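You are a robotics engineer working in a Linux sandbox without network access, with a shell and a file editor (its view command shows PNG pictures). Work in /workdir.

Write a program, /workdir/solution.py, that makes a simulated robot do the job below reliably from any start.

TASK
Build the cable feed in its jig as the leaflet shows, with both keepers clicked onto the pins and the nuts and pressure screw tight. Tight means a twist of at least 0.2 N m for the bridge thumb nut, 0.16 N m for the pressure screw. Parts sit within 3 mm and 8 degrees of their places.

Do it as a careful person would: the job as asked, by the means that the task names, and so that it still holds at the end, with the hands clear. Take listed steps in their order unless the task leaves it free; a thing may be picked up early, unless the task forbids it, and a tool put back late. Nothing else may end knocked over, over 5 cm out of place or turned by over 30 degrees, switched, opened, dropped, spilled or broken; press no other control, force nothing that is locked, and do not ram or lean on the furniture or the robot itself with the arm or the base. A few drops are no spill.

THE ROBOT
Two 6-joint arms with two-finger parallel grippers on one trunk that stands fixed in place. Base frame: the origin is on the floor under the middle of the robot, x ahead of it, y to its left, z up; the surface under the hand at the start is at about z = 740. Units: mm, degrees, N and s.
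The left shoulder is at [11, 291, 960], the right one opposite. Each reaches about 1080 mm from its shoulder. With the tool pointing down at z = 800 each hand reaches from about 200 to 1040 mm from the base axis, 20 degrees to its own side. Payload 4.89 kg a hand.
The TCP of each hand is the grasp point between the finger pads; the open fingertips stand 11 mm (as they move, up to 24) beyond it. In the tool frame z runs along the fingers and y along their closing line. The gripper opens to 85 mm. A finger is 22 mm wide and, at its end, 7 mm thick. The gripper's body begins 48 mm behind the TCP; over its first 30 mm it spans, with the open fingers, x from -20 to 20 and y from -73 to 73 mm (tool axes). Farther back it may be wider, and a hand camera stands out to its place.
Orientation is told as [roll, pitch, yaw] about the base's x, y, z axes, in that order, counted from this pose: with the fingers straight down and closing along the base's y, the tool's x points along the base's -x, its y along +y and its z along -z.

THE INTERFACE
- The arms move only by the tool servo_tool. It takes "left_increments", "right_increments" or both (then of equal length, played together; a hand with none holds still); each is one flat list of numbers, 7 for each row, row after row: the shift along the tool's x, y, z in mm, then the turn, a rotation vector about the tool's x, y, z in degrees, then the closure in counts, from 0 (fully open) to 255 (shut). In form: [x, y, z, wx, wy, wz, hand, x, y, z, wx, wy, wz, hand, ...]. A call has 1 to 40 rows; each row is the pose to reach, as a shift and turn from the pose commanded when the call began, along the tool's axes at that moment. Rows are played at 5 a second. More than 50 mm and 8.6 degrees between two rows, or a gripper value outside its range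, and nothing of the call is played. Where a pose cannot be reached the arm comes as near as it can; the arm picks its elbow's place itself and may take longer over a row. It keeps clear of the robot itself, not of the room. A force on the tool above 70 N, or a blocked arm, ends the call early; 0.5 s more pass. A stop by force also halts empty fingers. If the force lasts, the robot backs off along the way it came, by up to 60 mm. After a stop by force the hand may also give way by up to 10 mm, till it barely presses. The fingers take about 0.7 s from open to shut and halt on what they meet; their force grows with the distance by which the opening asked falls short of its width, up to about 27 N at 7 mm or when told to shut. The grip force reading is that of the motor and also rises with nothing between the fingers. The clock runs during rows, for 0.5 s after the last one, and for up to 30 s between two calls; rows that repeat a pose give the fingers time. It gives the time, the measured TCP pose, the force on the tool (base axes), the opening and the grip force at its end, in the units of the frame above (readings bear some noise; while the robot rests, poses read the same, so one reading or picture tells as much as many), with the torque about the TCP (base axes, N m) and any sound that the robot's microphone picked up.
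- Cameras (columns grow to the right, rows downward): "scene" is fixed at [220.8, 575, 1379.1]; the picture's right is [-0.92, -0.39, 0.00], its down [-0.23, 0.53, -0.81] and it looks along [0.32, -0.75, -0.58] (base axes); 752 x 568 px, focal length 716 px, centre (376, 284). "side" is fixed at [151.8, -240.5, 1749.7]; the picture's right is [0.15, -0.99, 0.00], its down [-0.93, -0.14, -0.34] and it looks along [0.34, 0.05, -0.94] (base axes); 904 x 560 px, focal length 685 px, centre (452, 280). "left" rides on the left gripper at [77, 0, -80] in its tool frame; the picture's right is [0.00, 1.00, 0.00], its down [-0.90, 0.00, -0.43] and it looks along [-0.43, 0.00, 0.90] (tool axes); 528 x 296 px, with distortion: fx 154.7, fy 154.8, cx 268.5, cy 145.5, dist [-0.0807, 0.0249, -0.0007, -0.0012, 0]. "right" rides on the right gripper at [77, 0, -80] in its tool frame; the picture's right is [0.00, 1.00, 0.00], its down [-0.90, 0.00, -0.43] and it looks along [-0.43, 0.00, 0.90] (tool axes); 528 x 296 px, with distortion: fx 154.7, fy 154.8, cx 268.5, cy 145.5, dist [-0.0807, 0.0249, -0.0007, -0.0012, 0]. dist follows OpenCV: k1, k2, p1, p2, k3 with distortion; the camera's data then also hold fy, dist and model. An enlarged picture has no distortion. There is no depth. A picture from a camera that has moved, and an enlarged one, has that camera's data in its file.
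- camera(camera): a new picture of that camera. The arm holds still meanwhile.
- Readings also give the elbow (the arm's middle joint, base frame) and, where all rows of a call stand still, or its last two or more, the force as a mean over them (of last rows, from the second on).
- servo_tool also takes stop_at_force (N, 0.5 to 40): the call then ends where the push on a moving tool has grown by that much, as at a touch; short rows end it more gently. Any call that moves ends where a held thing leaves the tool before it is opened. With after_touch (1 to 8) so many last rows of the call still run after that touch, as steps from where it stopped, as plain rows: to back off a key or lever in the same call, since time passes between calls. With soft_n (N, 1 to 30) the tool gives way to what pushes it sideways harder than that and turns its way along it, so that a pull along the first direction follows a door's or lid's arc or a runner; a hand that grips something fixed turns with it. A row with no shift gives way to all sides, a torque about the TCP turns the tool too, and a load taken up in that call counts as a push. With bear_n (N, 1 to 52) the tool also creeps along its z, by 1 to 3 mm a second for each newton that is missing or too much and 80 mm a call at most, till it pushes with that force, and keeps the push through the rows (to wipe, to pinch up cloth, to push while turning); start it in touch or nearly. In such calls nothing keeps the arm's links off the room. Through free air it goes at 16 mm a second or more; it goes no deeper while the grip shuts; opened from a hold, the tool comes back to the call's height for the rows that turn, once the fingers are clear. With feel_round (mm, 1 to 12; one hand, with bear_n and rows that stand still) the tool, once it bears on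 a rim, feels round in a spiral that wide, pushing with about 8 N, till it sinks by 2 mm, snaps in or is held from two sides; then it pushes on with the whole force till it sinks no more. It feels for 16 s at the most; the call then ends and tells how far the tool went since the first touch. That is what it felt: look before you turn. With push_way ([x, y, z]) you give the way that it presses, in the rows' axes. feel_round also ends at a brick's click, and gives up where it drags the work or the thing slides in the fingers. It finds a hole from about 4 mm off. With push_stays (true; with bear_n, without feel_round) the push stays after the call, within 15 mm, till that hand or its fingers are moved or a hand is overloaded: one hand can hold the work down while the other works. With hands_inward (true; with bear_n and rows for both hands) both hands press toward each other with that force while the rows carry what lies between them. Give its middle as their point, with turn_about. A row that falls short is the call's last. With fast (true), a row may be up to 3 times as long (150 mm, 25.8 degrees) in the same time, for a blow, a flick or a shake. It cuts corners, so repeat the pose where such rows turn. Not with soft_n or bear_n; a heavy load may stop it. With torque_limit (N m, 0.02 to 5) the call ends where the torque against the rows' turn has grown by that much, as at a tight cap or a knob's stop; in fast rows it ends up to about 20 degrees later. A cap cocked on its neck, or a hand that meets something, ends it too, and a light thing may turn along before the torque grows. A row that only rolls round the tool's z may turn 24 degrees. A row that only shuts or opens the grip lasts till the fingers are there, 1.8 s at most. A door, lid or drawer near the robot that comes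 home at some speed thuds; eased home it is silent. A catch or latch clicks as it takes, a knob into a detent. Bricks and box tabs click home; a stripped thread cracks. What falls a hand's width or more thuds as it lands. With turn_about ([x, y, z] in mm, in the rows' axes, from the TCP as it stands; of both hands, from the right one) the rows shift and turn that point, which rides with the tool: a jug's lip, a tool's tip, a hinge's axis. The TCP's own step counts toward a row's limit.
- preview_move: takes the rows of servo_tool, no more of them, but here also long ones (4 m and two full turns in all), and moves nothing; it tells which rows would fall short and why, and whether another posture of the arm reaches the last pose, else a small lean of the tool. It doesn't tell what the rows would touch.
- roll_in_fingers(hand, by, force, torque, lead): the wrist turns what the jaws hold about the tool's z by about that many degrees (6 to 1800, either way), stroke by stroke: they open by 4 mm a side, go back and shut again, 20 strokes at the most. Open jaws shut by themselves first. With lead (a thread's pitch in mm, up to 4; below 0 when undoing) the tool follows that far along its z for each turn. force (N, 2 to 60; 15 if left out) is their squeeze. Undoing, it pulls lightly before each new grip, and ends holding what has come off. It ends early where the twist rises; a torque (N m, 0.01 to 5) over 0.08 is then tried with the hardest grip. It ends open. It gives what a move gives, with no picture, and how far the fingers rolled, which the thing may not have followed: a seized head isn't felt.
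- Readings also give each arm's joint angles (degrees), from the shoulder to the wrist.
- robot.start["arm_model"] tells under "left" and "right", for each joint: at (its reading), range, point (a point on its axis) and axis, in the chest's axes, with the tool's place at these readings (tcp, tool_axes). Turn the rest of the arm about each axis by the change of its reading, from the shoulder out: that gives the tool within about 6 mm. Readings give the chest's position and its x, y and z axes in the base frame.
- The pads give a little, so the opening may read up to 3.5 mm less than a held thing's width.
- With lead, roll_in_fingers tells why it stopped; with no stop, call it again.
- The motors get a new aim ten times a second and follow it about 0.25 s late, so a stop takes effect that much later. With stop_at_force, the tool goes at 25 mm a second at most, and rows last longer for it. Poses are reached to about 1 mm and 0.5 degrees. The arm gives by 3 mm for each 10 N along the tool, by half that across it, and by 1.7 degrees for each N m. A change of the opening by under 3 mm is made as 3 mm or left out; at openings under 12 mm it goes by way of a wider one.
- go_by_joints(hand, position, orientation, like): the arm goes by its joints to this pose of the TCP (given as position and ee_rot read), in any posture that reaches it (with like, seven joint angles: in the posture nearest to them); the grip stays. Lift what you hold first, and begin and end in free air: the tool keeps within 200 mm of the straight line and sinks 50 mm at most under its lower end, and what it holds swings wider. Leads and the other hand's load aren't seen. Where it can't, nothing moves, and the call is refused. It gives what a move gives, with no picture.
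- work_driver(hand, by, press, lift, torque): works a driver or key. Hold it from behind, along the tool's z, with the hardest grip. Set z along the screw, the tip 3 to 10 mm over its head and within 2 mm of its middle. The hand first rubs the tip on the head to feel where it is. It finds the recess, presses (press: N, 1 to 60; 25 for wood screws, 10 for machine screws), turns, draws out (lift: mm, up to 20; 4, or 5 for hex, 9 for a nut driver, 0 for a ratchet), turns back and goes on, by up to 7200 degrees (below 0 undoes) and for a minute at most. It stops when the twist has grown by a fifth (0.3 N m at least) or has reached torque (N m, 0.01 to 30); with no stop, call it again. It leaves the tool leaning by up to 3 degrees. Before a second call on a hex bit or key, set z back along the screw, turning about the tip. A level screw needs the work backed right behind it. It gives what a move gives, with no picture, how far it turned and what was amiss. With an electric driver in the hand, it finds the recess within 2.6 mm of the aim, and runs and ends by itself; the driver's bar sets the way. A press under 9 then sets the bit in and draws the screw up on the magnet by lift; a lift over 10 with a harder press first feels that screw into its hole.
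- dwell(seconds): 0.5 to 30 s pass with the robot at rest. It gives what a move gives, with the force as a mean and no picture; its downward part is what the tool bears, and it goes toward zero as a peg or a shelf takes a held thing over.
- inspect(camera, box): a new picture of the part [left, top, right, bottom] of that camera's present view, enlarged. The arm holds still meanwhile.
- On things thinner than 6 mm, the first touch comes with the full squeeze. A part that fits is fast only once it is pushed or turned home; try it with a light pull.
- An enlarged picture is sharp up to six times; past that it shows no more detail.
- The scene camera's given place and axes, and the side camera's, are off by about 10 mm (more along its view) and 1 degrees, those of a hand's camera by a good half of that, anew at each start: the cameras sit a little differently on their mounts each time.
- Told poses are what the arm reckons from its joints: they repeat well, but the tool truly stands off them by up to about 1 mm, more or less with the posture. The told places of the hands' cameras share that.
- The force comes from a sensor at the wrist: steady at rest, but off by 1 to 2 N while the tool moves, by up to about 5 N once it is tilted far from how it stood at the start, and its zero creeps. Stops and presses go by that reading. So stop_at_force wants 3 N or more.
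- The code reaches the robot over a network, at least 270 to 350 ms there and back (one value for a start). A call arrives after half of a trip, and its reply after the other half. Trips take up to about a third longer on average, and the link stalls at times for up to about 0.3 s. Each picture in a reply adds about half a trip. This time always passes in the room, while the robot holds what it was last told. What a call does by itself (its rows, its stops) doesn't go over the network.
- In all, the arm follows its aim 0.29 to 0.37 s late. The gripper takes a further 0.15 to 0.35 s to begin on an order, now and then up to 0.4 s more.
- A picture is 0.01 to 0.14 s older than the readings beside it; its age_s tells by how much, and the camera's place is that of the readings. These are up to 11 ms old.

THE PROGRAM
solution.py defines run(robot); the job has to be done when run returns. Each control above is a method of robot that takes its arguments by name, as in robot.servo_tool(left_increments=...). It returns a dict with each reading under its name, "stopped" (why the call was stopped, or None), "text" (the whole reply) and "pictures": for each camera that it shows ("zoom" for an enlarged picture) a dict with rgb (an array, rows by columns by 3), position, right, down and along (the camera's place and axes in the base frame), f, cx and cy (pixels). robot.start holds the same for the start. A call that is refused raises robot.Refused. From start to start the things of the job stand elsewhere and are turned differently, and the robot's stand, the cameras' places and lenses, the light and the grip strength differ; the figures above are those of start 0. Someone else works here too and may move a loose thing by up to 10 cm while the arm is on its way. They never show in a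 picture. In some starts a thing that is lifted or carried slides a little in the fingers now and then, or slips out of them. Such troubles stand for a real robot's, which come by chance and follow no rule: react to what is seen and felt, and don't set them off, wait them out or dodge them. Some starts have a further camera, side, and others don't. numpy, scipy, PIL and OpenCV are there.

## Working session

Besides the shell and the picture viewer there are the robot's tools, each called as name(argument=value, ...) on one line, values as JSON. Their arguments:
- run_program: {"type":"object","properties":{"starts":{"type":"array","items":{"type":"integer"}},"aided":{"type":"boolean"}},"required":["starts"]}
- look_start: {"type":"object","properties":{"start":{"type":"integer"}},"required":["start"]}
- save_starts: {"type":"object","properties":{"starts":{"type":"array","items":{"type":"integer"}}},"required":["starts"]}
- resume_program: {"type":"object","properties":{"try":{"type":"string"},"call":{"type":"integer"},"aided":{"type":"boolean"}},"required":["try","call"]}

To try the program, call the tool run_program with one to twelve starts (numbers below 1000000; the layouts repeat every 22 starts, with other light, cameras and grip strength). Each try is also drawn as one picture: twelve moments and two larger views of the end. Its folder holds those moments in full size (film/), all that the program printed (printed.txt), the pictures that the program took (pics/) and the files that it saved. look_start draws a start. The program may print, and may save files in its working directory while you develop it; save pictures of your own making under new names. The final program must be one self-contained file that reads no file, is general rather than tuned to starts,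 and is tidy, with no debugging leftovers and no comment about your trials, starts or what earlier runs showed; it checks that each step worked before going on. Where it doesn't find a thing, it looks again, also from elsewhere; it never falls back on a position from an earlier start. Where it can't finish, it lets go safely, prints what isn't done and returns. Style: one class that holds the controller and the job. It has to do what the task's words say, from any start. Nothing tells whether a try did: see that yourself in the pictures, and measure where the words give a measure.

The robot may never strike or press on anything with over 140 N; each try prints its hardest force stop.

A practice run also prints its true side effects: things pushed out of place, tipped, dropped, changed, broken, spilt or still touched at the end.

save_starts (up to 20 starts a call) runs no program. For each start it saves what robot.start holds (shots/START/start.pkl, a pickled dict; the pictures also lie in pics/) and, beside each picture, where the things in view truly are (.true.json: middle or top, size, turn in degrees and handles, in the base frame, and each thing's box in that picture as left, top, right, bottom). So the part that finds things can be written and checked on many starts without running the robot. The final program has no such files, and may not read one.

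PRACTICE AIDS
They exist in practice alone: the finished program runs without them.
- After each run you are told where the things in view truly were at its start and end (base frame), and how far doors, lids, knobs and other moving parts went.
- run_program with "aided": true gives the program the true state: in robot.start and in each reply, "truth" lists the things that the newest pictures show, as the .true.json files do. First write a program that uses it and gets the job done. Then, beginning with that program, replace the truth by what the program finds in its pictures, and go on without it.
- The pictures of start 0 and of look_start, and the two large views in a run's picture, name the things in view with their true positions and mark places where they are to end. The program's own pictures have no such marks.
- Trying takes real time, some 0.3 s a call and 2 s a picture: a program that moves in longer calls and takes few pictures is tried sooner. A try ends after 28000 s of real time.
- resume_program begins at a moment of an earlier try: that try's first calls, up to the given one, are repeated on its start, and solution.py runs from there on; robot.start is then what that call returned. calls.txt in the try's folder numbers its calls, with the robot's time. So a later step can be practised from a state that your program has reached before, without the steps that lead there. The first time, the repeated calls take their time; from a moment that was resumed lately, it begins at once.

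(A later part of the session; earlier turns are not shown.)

```bash
cd /workdir && wc -l src/*.py && cat src/f_class.py | sed -n 1,420p
```

```text
  223 src/a_geom.py
  283 src/b_models.py
  108 src/c_edges.py
  170 src/d_search.py
  223 src/d_spot.py
  160 src/e_plan.py
  679 src/f_class.py
 1846 total


ATTEMPTS = 8
MARGINS = (1.5, 1.5, 1.5, 1.5, 1.25, 1.12)
PROBES = [turn(Z * bearing)[:2, 0] * radius for radius, bearings in
          ((0, [0]), (0.9, (0, 180, 60, 240, 120, 300)), (1.8, range(30, 360, 40))) for bearing in bearings]


def counts_for(width):
    return int(np.clip(round((85.2 - width) * 3), 0, 255))


def placed(parts):
    return [(part.kind.body, part.pose) for part in parts]


def without(parts, part):
    return [other for other in parts if other is not part]


def is_home(part, seat):
    off = np.maximum(part.pose[:3, 3] - seat[:3, 3], (-np.inf, -np.inf, 0))
    askew = angle(part.pose[:3, 2], Z) if part.kind.twist else alike(part.kind, part.pose, seat)
    return np.linalg.norm(off) < 2.4 and askew < 6


class CableFeed:
    """Builds the cable feed with two arms and their cameras. A step that goes wrong raises RuntimeError."""

    def __init__(self, robot):
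        self.robot, self.reply = robot, robot.start
        self.troubles = RuntimeError, ValueError, robot.Refused
        self.left, self.right = self.hands = [self.new_hand("left", 1), self.new_hand("right", -1)]
        self.loose, self.fitted, self.heard = [], [], ""
        self.heights = heights_of(np.zeros((len(GRID_X), len(GRID_Y))))

    def new_hand(self, name, side):
        """What is known of a hand: base takes its readings to the jig's frame, lens mends its camera's told pose."""
        hand = Record(name=name, side=side, base=np.eye(4), lens=np.eye(4), counts=0, wood=None, load=None,
                      parked=False, settled=3, optics=self.robot.start["pictures"][name])
        hand.aim = self.told(hand)
        hand.mount = inverse(hand.aim) @ make_view(hand.optics).told
        return hand

    # ------------------------------------------------------------ readings and motion

    def read(self, hand, what):
        return np.array(self.reply[f"{hand.name}_{what}"], float)

    def told(self, hand):
        return pose(self.read(hand, "position"),
                    Rotation.from_euler("xyz", self.read(hand, "ee_rot"), degrees=True).as_matrix() @ DOWN)

    def tool(self, hand):
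        return hand.base @ self.told(hand)

    def aimed(self, hand):
        return hand.base @ hand.aim

    def width(self, hand):
        return float(self.read(hand, "width"))

    def other(self, hand):
        return self.left if hand is self.right else self.right

    def nearer(self, T):
        return self.left if T[1, 3] > 0 else self.right

    def holder(self):
        return next((hand for hand in self.hands if hand.load), None)

    def command(self, control, **arguments):
        self.reply = getattr(self.robot, control)(**arguments)
        self.heard += " ".join(line for line in self.reply["text"].splitlines() if line.startswith("heard"))

    def rows(self, hand, poses):
        steps = [inverse(self.aimed(hand)) @ T for T in poses]
        return {f"{hand.name}_increments": [float(n) for T in steps for n in (*T[:3, 3], *turn_of(T), hand.counts)]}

    def lose_track(self, hand):
        hand.aim, hand.settled = self.told(hand), 0

    def track(self, hand):
        """In free air, draws the pose that the hand is thought to aim at toward the one that it reads."""
        error = inverse(hand.aim) @ self.told(hand)
        if np.linalg.norm(error[:3, 3]) > 1.5:
            hand.settled = 0
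        hand.settled = min(hand.settled + 1, 4)
        hand.aim = hand.aim @ nudge(np.r_[error[:3, 3], turn_of(error)] / hand.settled)

    def play(self, hand, poses, **options):
        """Runs the tool through poses; False if the robot stopped on the way."""
        hand.parked = False
        for first in range(0, len(poses), 40):
            batch = poses[first:first + 40]
            self.command("servo_tool", **self.rows(hand, batch), **options)
            hand.aim = inverse(hand.base) @ batch[-1]
            self.trace(hand, options)  # DEV
            if self.reply["stopped"]:
                self.lose_track(hand)
                return False
        return True

    def move(self, hand, goal, stride=35, **options):
        return self.play(hand, between(self.aimed(hand), goal, stride), **options)

    def glide(self, hand, poses):
        """Runs through poses in free air, where nothing should stop the hand or take its load."""
        for _ in range(2):
            arrived = self.play(hand, poses)
            self.check_load(hand)
            self.track(hand)
            if arrived and gap(self.tool(hand), poses[-1])[0] < 3:
                return
            print("glide missed", self.tool(hand)[:3, 3], poses[-1][:3, 3], self.reply["text"].replace("\n", " | ")[:700])  # DEV
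            if not arrived:
                break
            poses = between(self.aimed(hand), poses[-1], 15)
        raise RuntimeError(f"the {hand.name} hand was held up")

    def ease(self, hand):
        """Gives way by as much as the arm is strained, so that it barely presses."""
        R = self.told(hand)[:3, :3]
        force = R.T @ self.read(hand, "wrist_force")
        if np.linalg.norm(force) > 3:
            self.play(hand, [self.aimed(hand) @ pose(force * (0.15, 0.15, 0.3))] * 2)
        self.lose_track(hand)

    def route(self, hand, start, goal):
        """Poses from start to goal by way of a height at which the hand and its load pass over everything."""
        points = gripper(round(self.width(hand))).skin[::5]
        if hand.load:
            points = np.vstack([points, carry(hand.load.grip, hand.load.kind.body.skin[::5])])

        def raised(T):
            there = carry(T, points)
            lack = np.maximum(TRAVEL_Z, height_at(self.heights, there) + 20) - there[:, 2]
            return shifted(T, Z * max(0, lack.max()))

        over = [raised(T) for T in between(raised(start), raised(goal), 32, 7)]
        rise = between(start, raised(start), 25) if gap(start, raised(start))[0] > 0 else []
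        fall = between(over[-1], goal, 18) if gap(goal, over[-1])[0] > 0 else []
        return rise + rise[-1:] + over + over[-1:] + fall

    def travel(self, hand, goal):
        self.glide(hand, self.route(hand, self.aimed(hand), goal))

    def reaches(self, hand, poses):
        picks = sorted({*np.linspace(0, len(poses) - 1, 14).astype(int)})
        text = self.robot.preview_move(**self.rows(hand, [poses[i] for i in picks]))["text"]
        print("preview", text.replace("\n", " | ")[:400]) if "hand would fall short" in text else 0  # DEV
        return "hand would fall short" not in text

    def set_jaws(self, hand, width):
        hand.counts = counts_for(width)
        self.play(hand, [self.aimed(hand)] * 2)

    def park(self, hand):
        if not hand.parked:
            self.travel(hand, upright((-100, hand.side * 430, 300)))
            hand.parked = True

    # ------------------------------------------------------------ looking

    def look(self, hand, point, span):
        """An enlarged picture from the hand's camera that takes in about `span` mm round a point."""
        optics = hand.optics
        ahead = carry(inverse(self.tool(hand) @ hand.mount @ hand.lens), point)
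        slope = ahead[:2] / max(ahead[2], 1)
        square = slope @ slope
        bend = 1 + optics["dist"][0] * square + optics["dist"][1] * square ** 2
        size = np.array(optics["rgb"].shape[1::-1])
        half = size / 2 / np.clip(size[1] * max(ahead[2], 1) / (optics["f"] * span), 1, 6)
        middle = np.clip((optics["cx"], optics["cy"]) + optics["f"] * bend * slope, half, size - half)
        box = [int(round(n)) for n in (*(middle - half), *(middle + half))]
        view = make_view(self.robot.inspect(camera=hand.name, box=box)["pictures"]["zoom"])
        view.eye, view.wood, view.point = hand.base @ view.told @ hand.lens, hand.wood, np.array(point, float)
        view.hand = gripper(round(self.width(hand))).jaws, self.tool(hand)
        return view

    def viewpoint(self, hand, point, away, yaw=0.0, pitch=0.0):
        """The tool pose from which the camera sees a point straight ahead, clear of the fingers."""
        R = turn(Z * yaw) @ turn(Y * pitch) @ DOWN
        sight = R @ hand.mount[:3, :3] @ unit((0, -0.2, 1))
        return pose(point - away * sight - R @ hand.mount[:3, 3], R)

    def find_bench(self, hand):
        """Finds the board from high up and takes the jig's frame from it, roughly."""
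        for x, y, yaw in ((520, 0, 0), (440, 120, 15), (620, 120, -15)):
            spot = np.array([x, hand.side * y, BOARD_HEIGHT])
            self.move(hand, self.viewpoint(hand, spot, 450, yaw, 10))
            board = find_board(self.look(hand, spot, 740))
            if board:
                hand.base, hand.wood = inverse(board.pose), board.wood
                return
        raise RuntimeError("the board is not in sight")

    def calibrate(self, hand):
        """Looks at the jig from several sides to learn where it stands and how the camera sits on the hand."""
        for lap in range(3):
            views, jigs = [], []
            for away, yaw, pitch in ((300, 0, 10), (240, 0, -15), (230, 0, 30), (250, 90, 0), (260, -90, 0),
                                     (230, 50, 25), (330, -45, -10)):
                self.move(hand, self.viewpoint(hand, 40 * Z, away + 25 * lap, yaw * (1 - lap / 5), pitch - 6 * lap))
                self.track(hand)
                view = self.look(hand, 40 * Z, 216 + 30 * lap)
                T, found = find_jig(view)
                if found > 0.6 - 0.05 * lap:
                    views.append(view)
                    jigs.append(T)
            lens, T, found = reconcile(views, jigs) if len(views) > 3 else (None, None, 0)
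            print("calib", hand.name, len(views), round(found, 2), lens is not None and (lens[:3, 3], turn_of(lens), (inverse(hand.base) @ T)[:3, 3]))  # DEV
            if found > 0.62 - 0.04 * lap:
                hand.lens, hand.base = lens, inverse(T) @ hand.base
                return
        raise RuntimeError("the jig is not clearly in sight")

    # ------------------------------------------------------------ finding the parts

    def survey(self, lap=0):
        """Looks the bench over for all the parts that are not fitted yet, from other places in each round."""
        views = []
        for hand in sorted(self.hands, key=lambda hand: hand.parked):
            self.park(self.other(hand))
            hand.counts = 0
            for x, y in ((-100, 90), (-100, 290), (80, 290), (80, 90)):
                spot = np.array([x, hand.side * y, 0.0])
                start = spot + (-45 * (lap % 2), hand.side * 55 * (lap % 3), 0)
                self.travel(hand, self.viewpoint(hand, start, 340 + 30 * lap, 0, 5))
                views.append(self.look(hand, start + Y * hand.side * (20 if y < 200 else -20), 340 + 70 * lap))
        self.loose, taken = take_stock(views, [kind for kind, _ in STEPS[len(self.fitted):]], self.fitted)
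        self.heights = heights_of(taken)
        print("survey", lap, [(p.kind.name.split()[1], p.pose[:3, 3].round().astype(int).tolist(), round(p.pose[2, 2], 1), round(p.score, 2)) for p in self.loose])  # DEV

    def examine(self, part):
        """Looks at a loose part closely from two sides; notes and gives what lies there, or None."""
        hand, spot, views = self.nearer(part.pose), part.pose[:3, 3], []
        self.park(self.other(hand))
        for offset in ((0, -90, 0), (-50, 90, 0)):
            self.travel(hand, shifted(self.viewpoint(hand, spot, 270), offset))
            views.append(self.look(hand, spot, 60 + 1.9 * part.kind.radius))
        group = next(group for group in LOOKALIKES if part.kind in group)
        finds = [recognise(views, kind, spot[:2], 9, 0.6, [part.pose] * (kind is part.kind)) for kind in group]
        find = polish(views, likeliest(finds))
        print("examine", part.kind.name, "->", find.kind.name, find.pose[:3, 3], find.pose[2, :3], round(find.score, 2), round(find.found, 2))  # DEV
        self.loose = without(self.loose, part)
        if find.score < 0.62 or find.found < 0.45:
            return None
        self.loose.append(find)
        return find

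    def locate(self, kind):
        """A loose part of a kind, closely looked at."""
        for lap in range(4):
            for part in sorted((p for p in self.loose if p.kind is kind), key=lambda part: abs(part.pose[1, 3])):
                find = self.examine(part)
                if find and find.kind is kind:
                    return find
            if lap < 3:
                self.survey(lap)
        raise RuntimeError(f"no {kind.name} is in sight")

    # ------------------------------------------------------------ taking the parts

    def obstacles(self, but=None):
        return FIXTURES + placed(without(self.loose + self.fitted, but))

    def check_load(self, hand):
        if hand.load and self.width(hand) < max(hand.load.width - 4.5, 1.2):
            name, hand.load = hand.load.kind.name, None
            raise RuntimeError(f"the {name} slipped out of the fingers")

    def clasp(self, hand, kind, hold, grip):
        """Shuts the fingers on a part and makes sure that they have it."""
        self.set_jaws(hand, 0)
        print("clasp", kind.name, hold.width, self.width(hand))  # DEV
        if not max(hold.width - 4, 1.2) < self.width(hand) < hold.width + 2.5:
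            self.set_jaws(hand, hold.width + 12)
            self.move(hand, backed(self.aimed(hand), STAND_OFF), 10)
            raise RuntimeError(f"the fingers missed the {kind.name}")
        hand.load = Record(kind=kind, grip=grip, width=hold.width, chances=2 * hold.fits)

    def reach_for(self, hand, kind, goal):
        if not self.move(hand, goal, 5, stop_at_force=7):
            self.move(hand, backed(goal, STAND_OFF), 10)
            raise RuntimeError(f"something was in the way to the {kind.name}")

    def grasp(self, hand, part, plan):
        """Shuts a hand on a part as planned, after a last look from just over it."""
        kind, hand.counts = part.kind, counts_for(plan.opening)
        self.park(self.other(hand))
        self.travel(hand, backed(plan.tool, STAND_OFF))
        view, screens = self.look(hand, part.pose[:3, 3], 35 + 1.8 * kind.radius), self.obstacles(part)
        seen = finds_of([view], kind, [part.pose], 5, 0.45, [view.hand, *screens])[0]
        T, found = refine([view], kind.body, seen.pose, [2, 2, 0.3, 0.4, 0.4, 3], FINE, screens)
        print("last look", round(seen.score, 2), round(found, 2), T[:3, 3] - part.pose[:3, 3], turn_of(T @ inverse(part.pose)))  # DEV
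        self.sketch(view, (kind.body, T))  # DEV
        if found < 0.4:
            raise RuntimeError(f"the {kind.name} is no longer where it was")
        grip = inverse(plan.tool) @ part.pose
        goal = spun_like(kind, T, part.pose) @ inverse(grip)
        self.move(hand, backed(goal, STAND_OFF - 10))
        self.reach_for(hand, kind, goal)
        self.clasp(hand, kind, plan.hold, grip)
        self.loose = without(self.loose, part)

    def sight_load(self, hand, corrections=(np.eye(4), np.eye(4))):
        """Measures with both hands' cameras how a part sits in the fingers; corrections mend the cameras' poses."""
        load, tool = hand.load, self.tool(hand)
        expected = tool @ load.grip
        views = [self.look(eye, expected[:3, 3], 34 + 1.7 * load.kind.radius) for eye in (hand, self.other(hand))]
        for view, correction in zip(views, corrections):
            view.eye = correction @ view.eye
        screens = [(gripper(round(load.width)).screen, tool)] + FIXTURES + placed(self.fitted)
        T, found = in_fingers(views, load, tool, screens)
        grip = inverse(tool) @ spun_like(load.kind, T, expected)
        print("in hand", round(found, 2), grip[:3, 3] - load.grip[:3, 3], turn_of(grip @ inverse(load.grip)))  # DEV
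        for view in views: self.sketch(view, (load.kind.body, T), screens=screens)  # DEV
        if found < 0.4:
            load.chances = 0
            raise RuntimeError(f"the {load.kind.name} lies badly in the fingers")
        load.grip = grip

    def watch(self, hand):
        """Takes the other hand to where its camera best sees this hand's part from a second direction."""
        watcher, load, tool = self.other(hand), hand.load, self.tool(hand)
        T, holding = tool @ load.grip, (gripper(round(load.width)), tool)
        screens = [holding, (load.kind.body, T)] + FIXTURES + placed(self.fitted)

        def merit(place):
            eye, shown = (place @ watcher.mount)[:3, 3], 1
            points = carry(T, contour(load.kind.body, carry(inverse(T), eye))[0])
            for body, at in screens:
                shown *= open_to(body, carry(inverse(at), points), carry(inverse(at), eye))
            return shown.sum() * np.sin(np.radians(angle(eye - T[:3, 3], (tool @ hand.mount - T)[:3, 3])))

        watcher.counts = 0
        places = [self.viewpoint(watcher, T[:3, 3], 300, -watcher.side * yaw, pitch)
                  for yaw in (105, 85, 60, 35) for pitch in (-45, -30)]
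        for place in sorted(places, key=merit, reverse=True):
            way = self.route(watcher, self.aimed(watcher), place)
            if room_for(place, 85, [holding], self.heights) > 5 and self.reaches(watcher, way):
                print("watch", attitude(place), [round(merit(p)) for p in places])  # DEV
                return self.glide(watcher, way)
        raise RuntimeError(f"the {load.kind.name} cannot be seen in the fingers")

    def hand_over(self, giver):
        """Passes the part to the other hand, which takes it the way it is to be fitted."""
        taker, kind = self.other(giver), giver.load.kind
        point = np.array([-110, giver.side * 60, 240.0])
        for (hold, relative), heading in itertools.product(
                itertools.islice(receptions(kind, giver.load.grip, giver.load.width), 4), (0, 25, -25, 50, -50)):
            offer = meeting(relative, turn(Z * heading) @ (Y * -giver.side), point)
            wait = backed(offer @ relative, STAND_OFF)
            if (max(abs(attitude(T)[6]) for T in (offer, wait)) < 125
                    and self.reaches(giver, self.route(giver, self.aimed(giver), offer))
                    and self.reaches(taker, self.route(taker, self.aimed(taker), wait) + [offer @ relative])):
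                break
        else:
            raise RuntimeError(f"the {kind.name} cannot be passed on")
        print("meeting", heading, attitude(offer), attitude(wait))  # DEV
        self.travel(giver, offer)
        taker.counts = counts_for(hold.width + 10)
        self.travel(taker, backed(wait, 70))
        self.glide(taker, between(backed(wait, 70), wait, 15))
        self.check_load(giver)
        grip = inverse(relative) @ giver.load.grip
        self.sight_load(giver)
        goal = self.tool(giver) @ giver.load.grip @ inverse(grip)
        self.move(taker, backed(goal, STAND_OFF - 10))
        self.reach_for(taker, kind, goal)
        self.clasp(taker, kind, hold, grip)
        width, giver.load = giver.load.width, None
        self.set_jaws(giver, width + 9)
        self.glide(giver, between(offer, backed(offer, 40), 10) + between(backed(offer, 40), backed(offer, 120), 30))
        self.park(giver)
        self.check_load(taker)
        return taker

    def set_down(self, hand):
        """Lays the hand's part on a free spot, as it rests most readily, and lets go of it."""
        load = hand.load
        self.park(self.other(hand))
        spot = free_spot(load.kind, self.obstacles() + PIN_LANE, self.heights, hand.side)
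        goal = laying_pose(load, spot, self.obstacles() + FLOORS, self.heights)
        self.travel(hand, shifted(goal, (10 + load.kind.radius / 2) * Z))
        self.move(hand, shifted(goal, -3 * Z), 1.5, stop_at_force=4)
        print("set down", spot, attitude(goal), (goal @ load.grip)[2, :3], self.tool(hand)[:3, 3] - goal[:3, 3])  # DEV
        self.loose.append(Record(kind=load.kind, pose=goal @ load.grip))
        self.let_go(hand)

    def let_go(self, hand):
        self.ease(hand)
        width, hand.load = hand.load.width, None
        self.set_jaws(hand, max(width + 9, self.width(hand)))
        self.glide(hand, between(self.aimed(hand), backed(self.aimed(hand), 30), 10))

    def choose_grasp(self, part, purposes):
        """The hand, the plan and the first of the purposes for which a part can be got at."""
        near = self.nearer(part.pose)
        for hand, purpose in itertools.product((near, self.other(near)), purposes):
            for plan in plan_grasps(part, purpose, self.obstacles(part) + FLOORS, self.heights)[:6]:
                way = self.route(hand, self.aimed(hand), backed(plan.tool, STAND_OFF))
                if self.reaches(hand, way + [plan.tool]):
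                    print("plan", hand.name, purpose, round(plan.cost, 1), plan.opening, attitude(plan.tool))  # DEV
                    return hand, plan, purpose
        raise RuntimeError(f"the {part.kind.name} cannot be got at")

    def pick_up(self, part, purposes):
        """Lifts a loose part; gives the hand and the first of the purposes that it could be taken for."""
        hand, plan, purpose = self.choose_grasp(part, purposes)
        self.grasp(hand, part, plan)
        self.glide(hand, between(self.aimed(hand), shifted(self.aimed(hand), 24 * Z), 8))
        return hand, purpose

    def clear_lane(self):
        """Lays aside the loose parts that lie where the hand has to pass with a pin."""
        for part in [p for p in self.loose if clearance(carry(p.pose, p.kind.body.skin), PIN_LANE) < 3]:
            find = self.examine(part)
            if find is None:
```

```bash
cd /workdir && cat src/f_class.py | sed -n 420,680p
```

```text
            if find is None:
                raise RuntimeError(f"the {part.kind.name} is no longer where it was")
            self.set_down(self.pick_up(find, ("fit", "shift"))[0])

    def take(self, kind):
        """Gets a part of a kind into a hand, held the way it is to be fitted; gives that hand."""
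        if kind is PIN:
            self.clear_lane()
        for _ in range(3):
            hand, purpose = self.pick_up(self.locate(kind), ("fit", "pass", "shift"))
            if purpose != "shift":
                return hand if purpose == "fit" else self.hand_over(hand)
            self.set_down(hand)
        raise RuntimeError(f"the {kind.name} cannot be taken the right way")

    # ------------------------------------------------------------ fitting the parts

    def best_twin(self, hand, seat):
        """Of the poses that are the same to the part in its seat, the one that suits the hand best."""
        load, kind = hand.load, hand.load.kind
        tools = seat @ kind.twins @ inverse(load.grip)
        leans, yaws = leans_and_yaws(tools)
        costs = leans / 8 + np.abs(yaws) / 60 + 100 * (np.abs(yaws) > 115) + 0.5 * tools[:, 1, 0] * np.sign(seat[1, 3])
        rooms = {i: room_for(shifted(tools[i], -kind.way * kind.drop), load.width + 9, self.obstacles(), self.heights)
                 for i in np.argsort(costs)[:8]}
        best = min(rooms, key=lambda i: costs[i] - min(rooms[i], 2))
        print("twin", attitude(tools[best]), "room", round(rooms[best], 1))  # DEV
        return kind.twins[best]

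    def sight_jig(self, hand, seat, screens):
        """Looks at the jig round a seat; gives the view and the jig's pose as this hand finds it from here."""
        view = self.look(hand, (*seat[:2, 3] / 2, max(seat[2, 3] * 0.8, 45)), 150)
        T, found = refine([view], JIG, np.eye(4), [1.2, 1.2, 0.3, 0.1, 0.1, 0.3], FINE, screens + placed(self.fitted))
        print("jig seen", hand.name, round(found, 2), T[:3, 3], turn_of(T))  # DEV
        self.sketch(view, (JIG, T), screens=screens + placed(self.fitted))  # DEV
        return view, T if found > 0.4 else np.eye(4)

    def align(self, hand, home):
        """Measures the held part and its seat, and sets the part close before it; gives the pose that seats it."""
        load, kind = hand.load, hand.load.kind
        self.watch(hand)
        held = [(gripper(round(load.width)).screen, self.tool(hand)), (kind.body, self.tool(hand) @ load.grip)]
        (near, T), (far, theirs) = (self.sight_jig(looker, home, held) for looker in (hand, self.other(hand)))
        far.eye = T @ inverse(theirs) @ far.eye
        self.sight_load(hand, (np.eye(4), T @ inverse(theirs)))
        for part in self.fitted:
            if part.kind is CARRIERS.get(kind.name):
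                screens = held + FIXTURES + placed(without(self.fitted, part))
                slack = [1.5, 1.5, 0.3, 0.3, 0.3, 1.5]
                own, found = refine([near, far], part.kind.body, T @ part.pose, slack, FINE, screens)
                print("carrier seen", round(found, 2), own[:3, 3], turn_of(own))  # DEV
                T = own @ inverse(part.kind.seats[0]) if found > 0.4 else T
        goal = T @ home @ inverse(load.grip)
        self.glide(hand, between(self.aimed(hand), shifted(goal, -kind.way * (kind.hover - 3)), 4))
        return goal

    def line_up(self, hand, seat):
        """Brings the part before its seat; gives the tool pose that would seat it."""
        load, kind = hand.load, hand.load.kind
        home = seat @ self.best_twin(hand, seat)
        waiting = shifted(home @ inverse(load.grip), -kind.way * (kind.hover + 6))
        if gap(self.tool(hand), waiting)[0] > 25:
            self.park(self.other(hand))
            self.travel(hand, waiting)
        return self.align(hand, home)

    def take_again(self, part, seat):
        """Takes hold of a part that is not home and sets it straight; gives the hand and its pose that seats it."""
        hand, plan, _ = self.choose_grasp(part, ("fit",))
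        self.grasp(hand, part, plan)
        home = pose(seat[:3, 3], part.pose[:3, :3]) if part.kind.twist else spun_like(part.kind, seat, part.pose)
        goal = home @ inverse(hand.load.grip)
        self.move(hand, shifted(goal, -part.kind.way * self.shortfall(hand, goal)), 1, stop_at_force=10)
        return hand, goal

    def shortfall(self, hand, goal):
        return float((goal[:3, 3] - self.tool(hand)[:3, 3]) @ hand.load.kind.way)

    def press(self, hand, force, rows, **options):
        """Bears on the part along its way with a force."""
        way = self.aimed(hand)[:3, :3].T @ hand.load.kind.way
        self.play(hand, [self.aimed(hand)] * rows, bear_n=force, push_way=[float(n) for n in way], **options)
        self.ease(hand)
        self.check_load(hand)

    def back_out(self, hand, goal, trouble):
        """Draws the part out of its seat again and gives up on this go."""
        hand.load.chances -= 1
        self.move(hand, shifted(goal, -hand.load.kind.way * hand.load.kind.hover), 4)
        raise RuntimeError(trouble)

    def insert(self, hand, goal):
        """Slides the part in as far as it goes freely; where it is caught too soon, tries the spots round about."""
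        kind, target, least = hand.load.kind, goal, np.inf
        across = np.array([np.cross(kind.way, Y), Y])
        for _ in range(28):
            self.move(hand, shifted(target, -kind.way * (kind.drop or -2.5)), 2, stop_at_force=7)
            self.check_load(hand)
            if kind is GUIDE and self.shortfall(hand, goal) > kind.drop + 2:
                self.press(hand, 6, 3, feel_round=2.5)
            short = self.shortfall(hand, goal)
            print("insert", (target - goal)[:3, 3], self.tool(hand)[:3, 3] - goal[:3, 3], turn_of(self.tool(hand) @ inverse(goal)))  # DEV
            if short < kind.drop + kind.catch + 2:
                return
            if short < least - 3:
                least, reached = short, self.tool(hand)[:3, 3] + kind.way * short
                targets = [pose(reached + probe @ across, goal[:3, :3]) for probe in PROBES[target is goal:]]
            if not targets:
                break
            target = targets.pop(0)
            self.play(hand, [shifted(self.aimed(hand), -2.5 * kind.way), shifted(target, -(short + 2.5) * kind.way)])
        self.back_out(hand, goal, f"the {kind.name} does not go in")

    def push_through(self, hand, goal):
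        """Pushes a pin on through its roller till its head meets the wall."""
        for force in (14, 14, 18, None):
            if self.shortfall(hand, goal) < 1:
                return
            if force is None:
                self.back_out(hand, goal, "the axle pin sticks")
            self.press(hand, force, 8 + int(self.shortfall(hand, goal) / 2))
            print("pushed", force, self.tool(hand)[:3, 3] - goal[:3, 3])  # DEV

    def click_on(self, hand, goal):
        """Presses a keeper down on its pin till it snaps."""
        for force in (18, 28, 38, None):
            if "snap" in self.heard or "click" in self.heard:
                return
            if force is None:
                self.back_out(hand, goal, "the pin keeper does not click")
            self.press(hand, force, 10)
            print("pressed", force, self.tool(hand)[:3, 3] - goal[:3, 3])  # DEV

    def tighten(self, hand, goal):
        """Turns a nut or the screw till the wrist feels its twist, and unwinds the wrist; False if it never does."""
        load, wrist = hand.load, self.read(hand, "joint angles")[-1]
        self.ease(hand)
        self.park(self.other(hand))
        for margin in MARGINS:
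            self.command("roll_in_fingers", hand=hand.name, by=1800, lead=PITCH, torque=margin * load.kind.twist)
            self.lose_track(hand)
            print("rolled", self.tool(hand)[:3, 3] - goal[:3, 3], attitude(self.tool(hand))[6], self.width(hand), self.reply["text"].split("chest axes")[-1].replace("\n", " | ")[-150:])  # DEV
            if self.reply["stopped"]:
                break
        tight = "torque asked for" in (self.reply["stopped"] or "")
        self.set_jaws(hand, max(load.width + 13, self.width(hand)))
        wound = self.read(hand, "joint angles")[-1] - wrist
        self.play(hand, [self.aimed(hand) @ spin(Z * by) for by in np.linspace(0, -wound, 18)])
        return tight

    def put_in(self, hand, goal):
        """Works the hand's part home and lets go of it."""
        kind, self.heard = hand.load.kind, ""
        self.insert(hand, goal)
        if kind is PIN:
            self.push_through(hand, goal)
        if kind is KEEPER:
            self.click_on(hand, goal)
        secure = not kind.twist or self.tighten(hand, goal)
        self.let_go(hand)
        if not secure:
            raise RuntimeError(f"the {kind.name} is not tight")

    def jog_yoke(self):
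        """Circles the yoke about its place, so that a bushing on it drops into its hole; gives the hand."""
        yoke = next(part for part in self.fitted if part.kind is YOKE)
        hand, plan, _ = self.choose_grasp(yoke, ("fit",))
        self.grasp(hand, yoke, plan)
        goal = yoke.pose @ inverse(hand.load.grip)
        self.play(hand, [shifted(goal, turn(Z * 36 * k) @ X * min(1.4, (36 - k) / 18)) for k in range(37)])
        self.let_go(hand)
        return hand

    def check_seat(self, hand, kind, seat):
        """Looks at a seat from two sides; gives the part that is in it or on the way into it, or None."""
        views, screens = [], FIXTURES + placed(self.fitted)
        self.park(self.other(hand))
        for offset in ((30, -70, 0), (-30, 70, 0)):
            self.travel(hand, shifted(self.viewpoint(hand, seat[:3, 3], 290 - 0.85 * seat[2, 3]), offset))
            views.append(self.look(hand, seat[:3, 3], 45 + 1.6 * kind.radius))
        seats = [seat @ spin(Z * by) for by in range(0, 60 if kind is SCREW else 1, 6)]
        lane = [shifted(T, -kind.way * out) for T in seats for out in range(0, kind.hover, 2)]
        finds = []
        for poses, reach, favour in ((seats, 0, 0.08), (lane, 2, 0)):
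            lead = finds_of(views, kind, poses, reach, 0.4, screens)[0]
            T, found = refine(views, kind.body, lead.pose, [2, 2, 2, 3, 3, 3], (2, *FINE), screens)
            finds.append(finds_of(views, kind, [T], 0, 0.4, screens)[0])
            print("seated", kind.name, round(found, 2), round(finds[-1].score, 2), T[:3, 3] - seat[:3, 3], turn_of(T))  # DEV
            finds[-1].score += found + favour
        part = likeliest(finds)
        for view in views: self.sketch(view, (kind.body, part.pose), screens=screens)  # DEV
        return part if part.score > 1.0 else None

    # ------------------------------------------------------------ the job

    def attempt(self, kind, seat, first):
        """One go at fitting a part, from whatever state the last go has left."""
        holder, part = self.holder(), None
        if holder and not (holder.load.chances and holder.load.kind is kind):
            self.set_down(holder)
        elif not holder and not first:
            part = self.check_seat(self.nearer(seat), kind, seat)
            if part is None:
                self.survey()
            elif is_home(part, seat) and not kind.twist:
                return
        if part is None:
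            hand = self.holder() or self.take(kind)
            self.put_in(hand, self.line_up(hand, seat))
        elif kind is BUSHING and gap(part.pose, seat)[0] < kind.catch + 2:
            hand = self.jog_yoke()
        else:
            hand, goal = self.take_again(part, seat)
            self.put_in(hand, goal)
        part = self.check_seat(hand, kind, seat)
        if part is None or not is_home(part, seat):
            raise RuntimeError(f"the {kind.name} is not in its place")

    def step(self, kind, seat):
        for count in range(ATTEMPTS):
            try:
                self.attempt(kind, seat, count == 0)
                return self.fitted.append(Record(kind=kind, pose=seat))
            except self.troubles as trouble:
                print(f"Trouble: {trouble}.")
        raise RuntimeError(f"the {kind.name} could not be fitted")

    def prepare(self):
        self.move(self.right, upright((450, -520, 1060)))
        for hand in self.hands:
            self.find_bench(hand)
            self.calibrate(hand)
            self.park(hand)
        self.survey()

    def withdraw(self):
        """Lays down whatever the hands still hold and takes them clear of the work."""
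        for hand in sorted(self.hands, key=lambda hand: hand.load is None):
            try:
                if hand.load:
                    self.set_down(hand)
                if hand.wood is not None:
                    self.park(hand)
            except self.troubles as trouble:
                print(f"Trouble: {trouble}.")

    def build(self):
        try:
            self.prepare()
            for kind, seat in STEPS:
                self.step(kind, seat)
            print("The cable feed is built.")
        except self.troubles as trouble:
            names = ", ".join(kind.name for kind, _ in STEPS[len(self.fitted):])
            print(f"Stopped: {trouble}. Not fitted: {names}.")
        self.withdraw()


def run(robot):
    CableFeed(robot).build()
```

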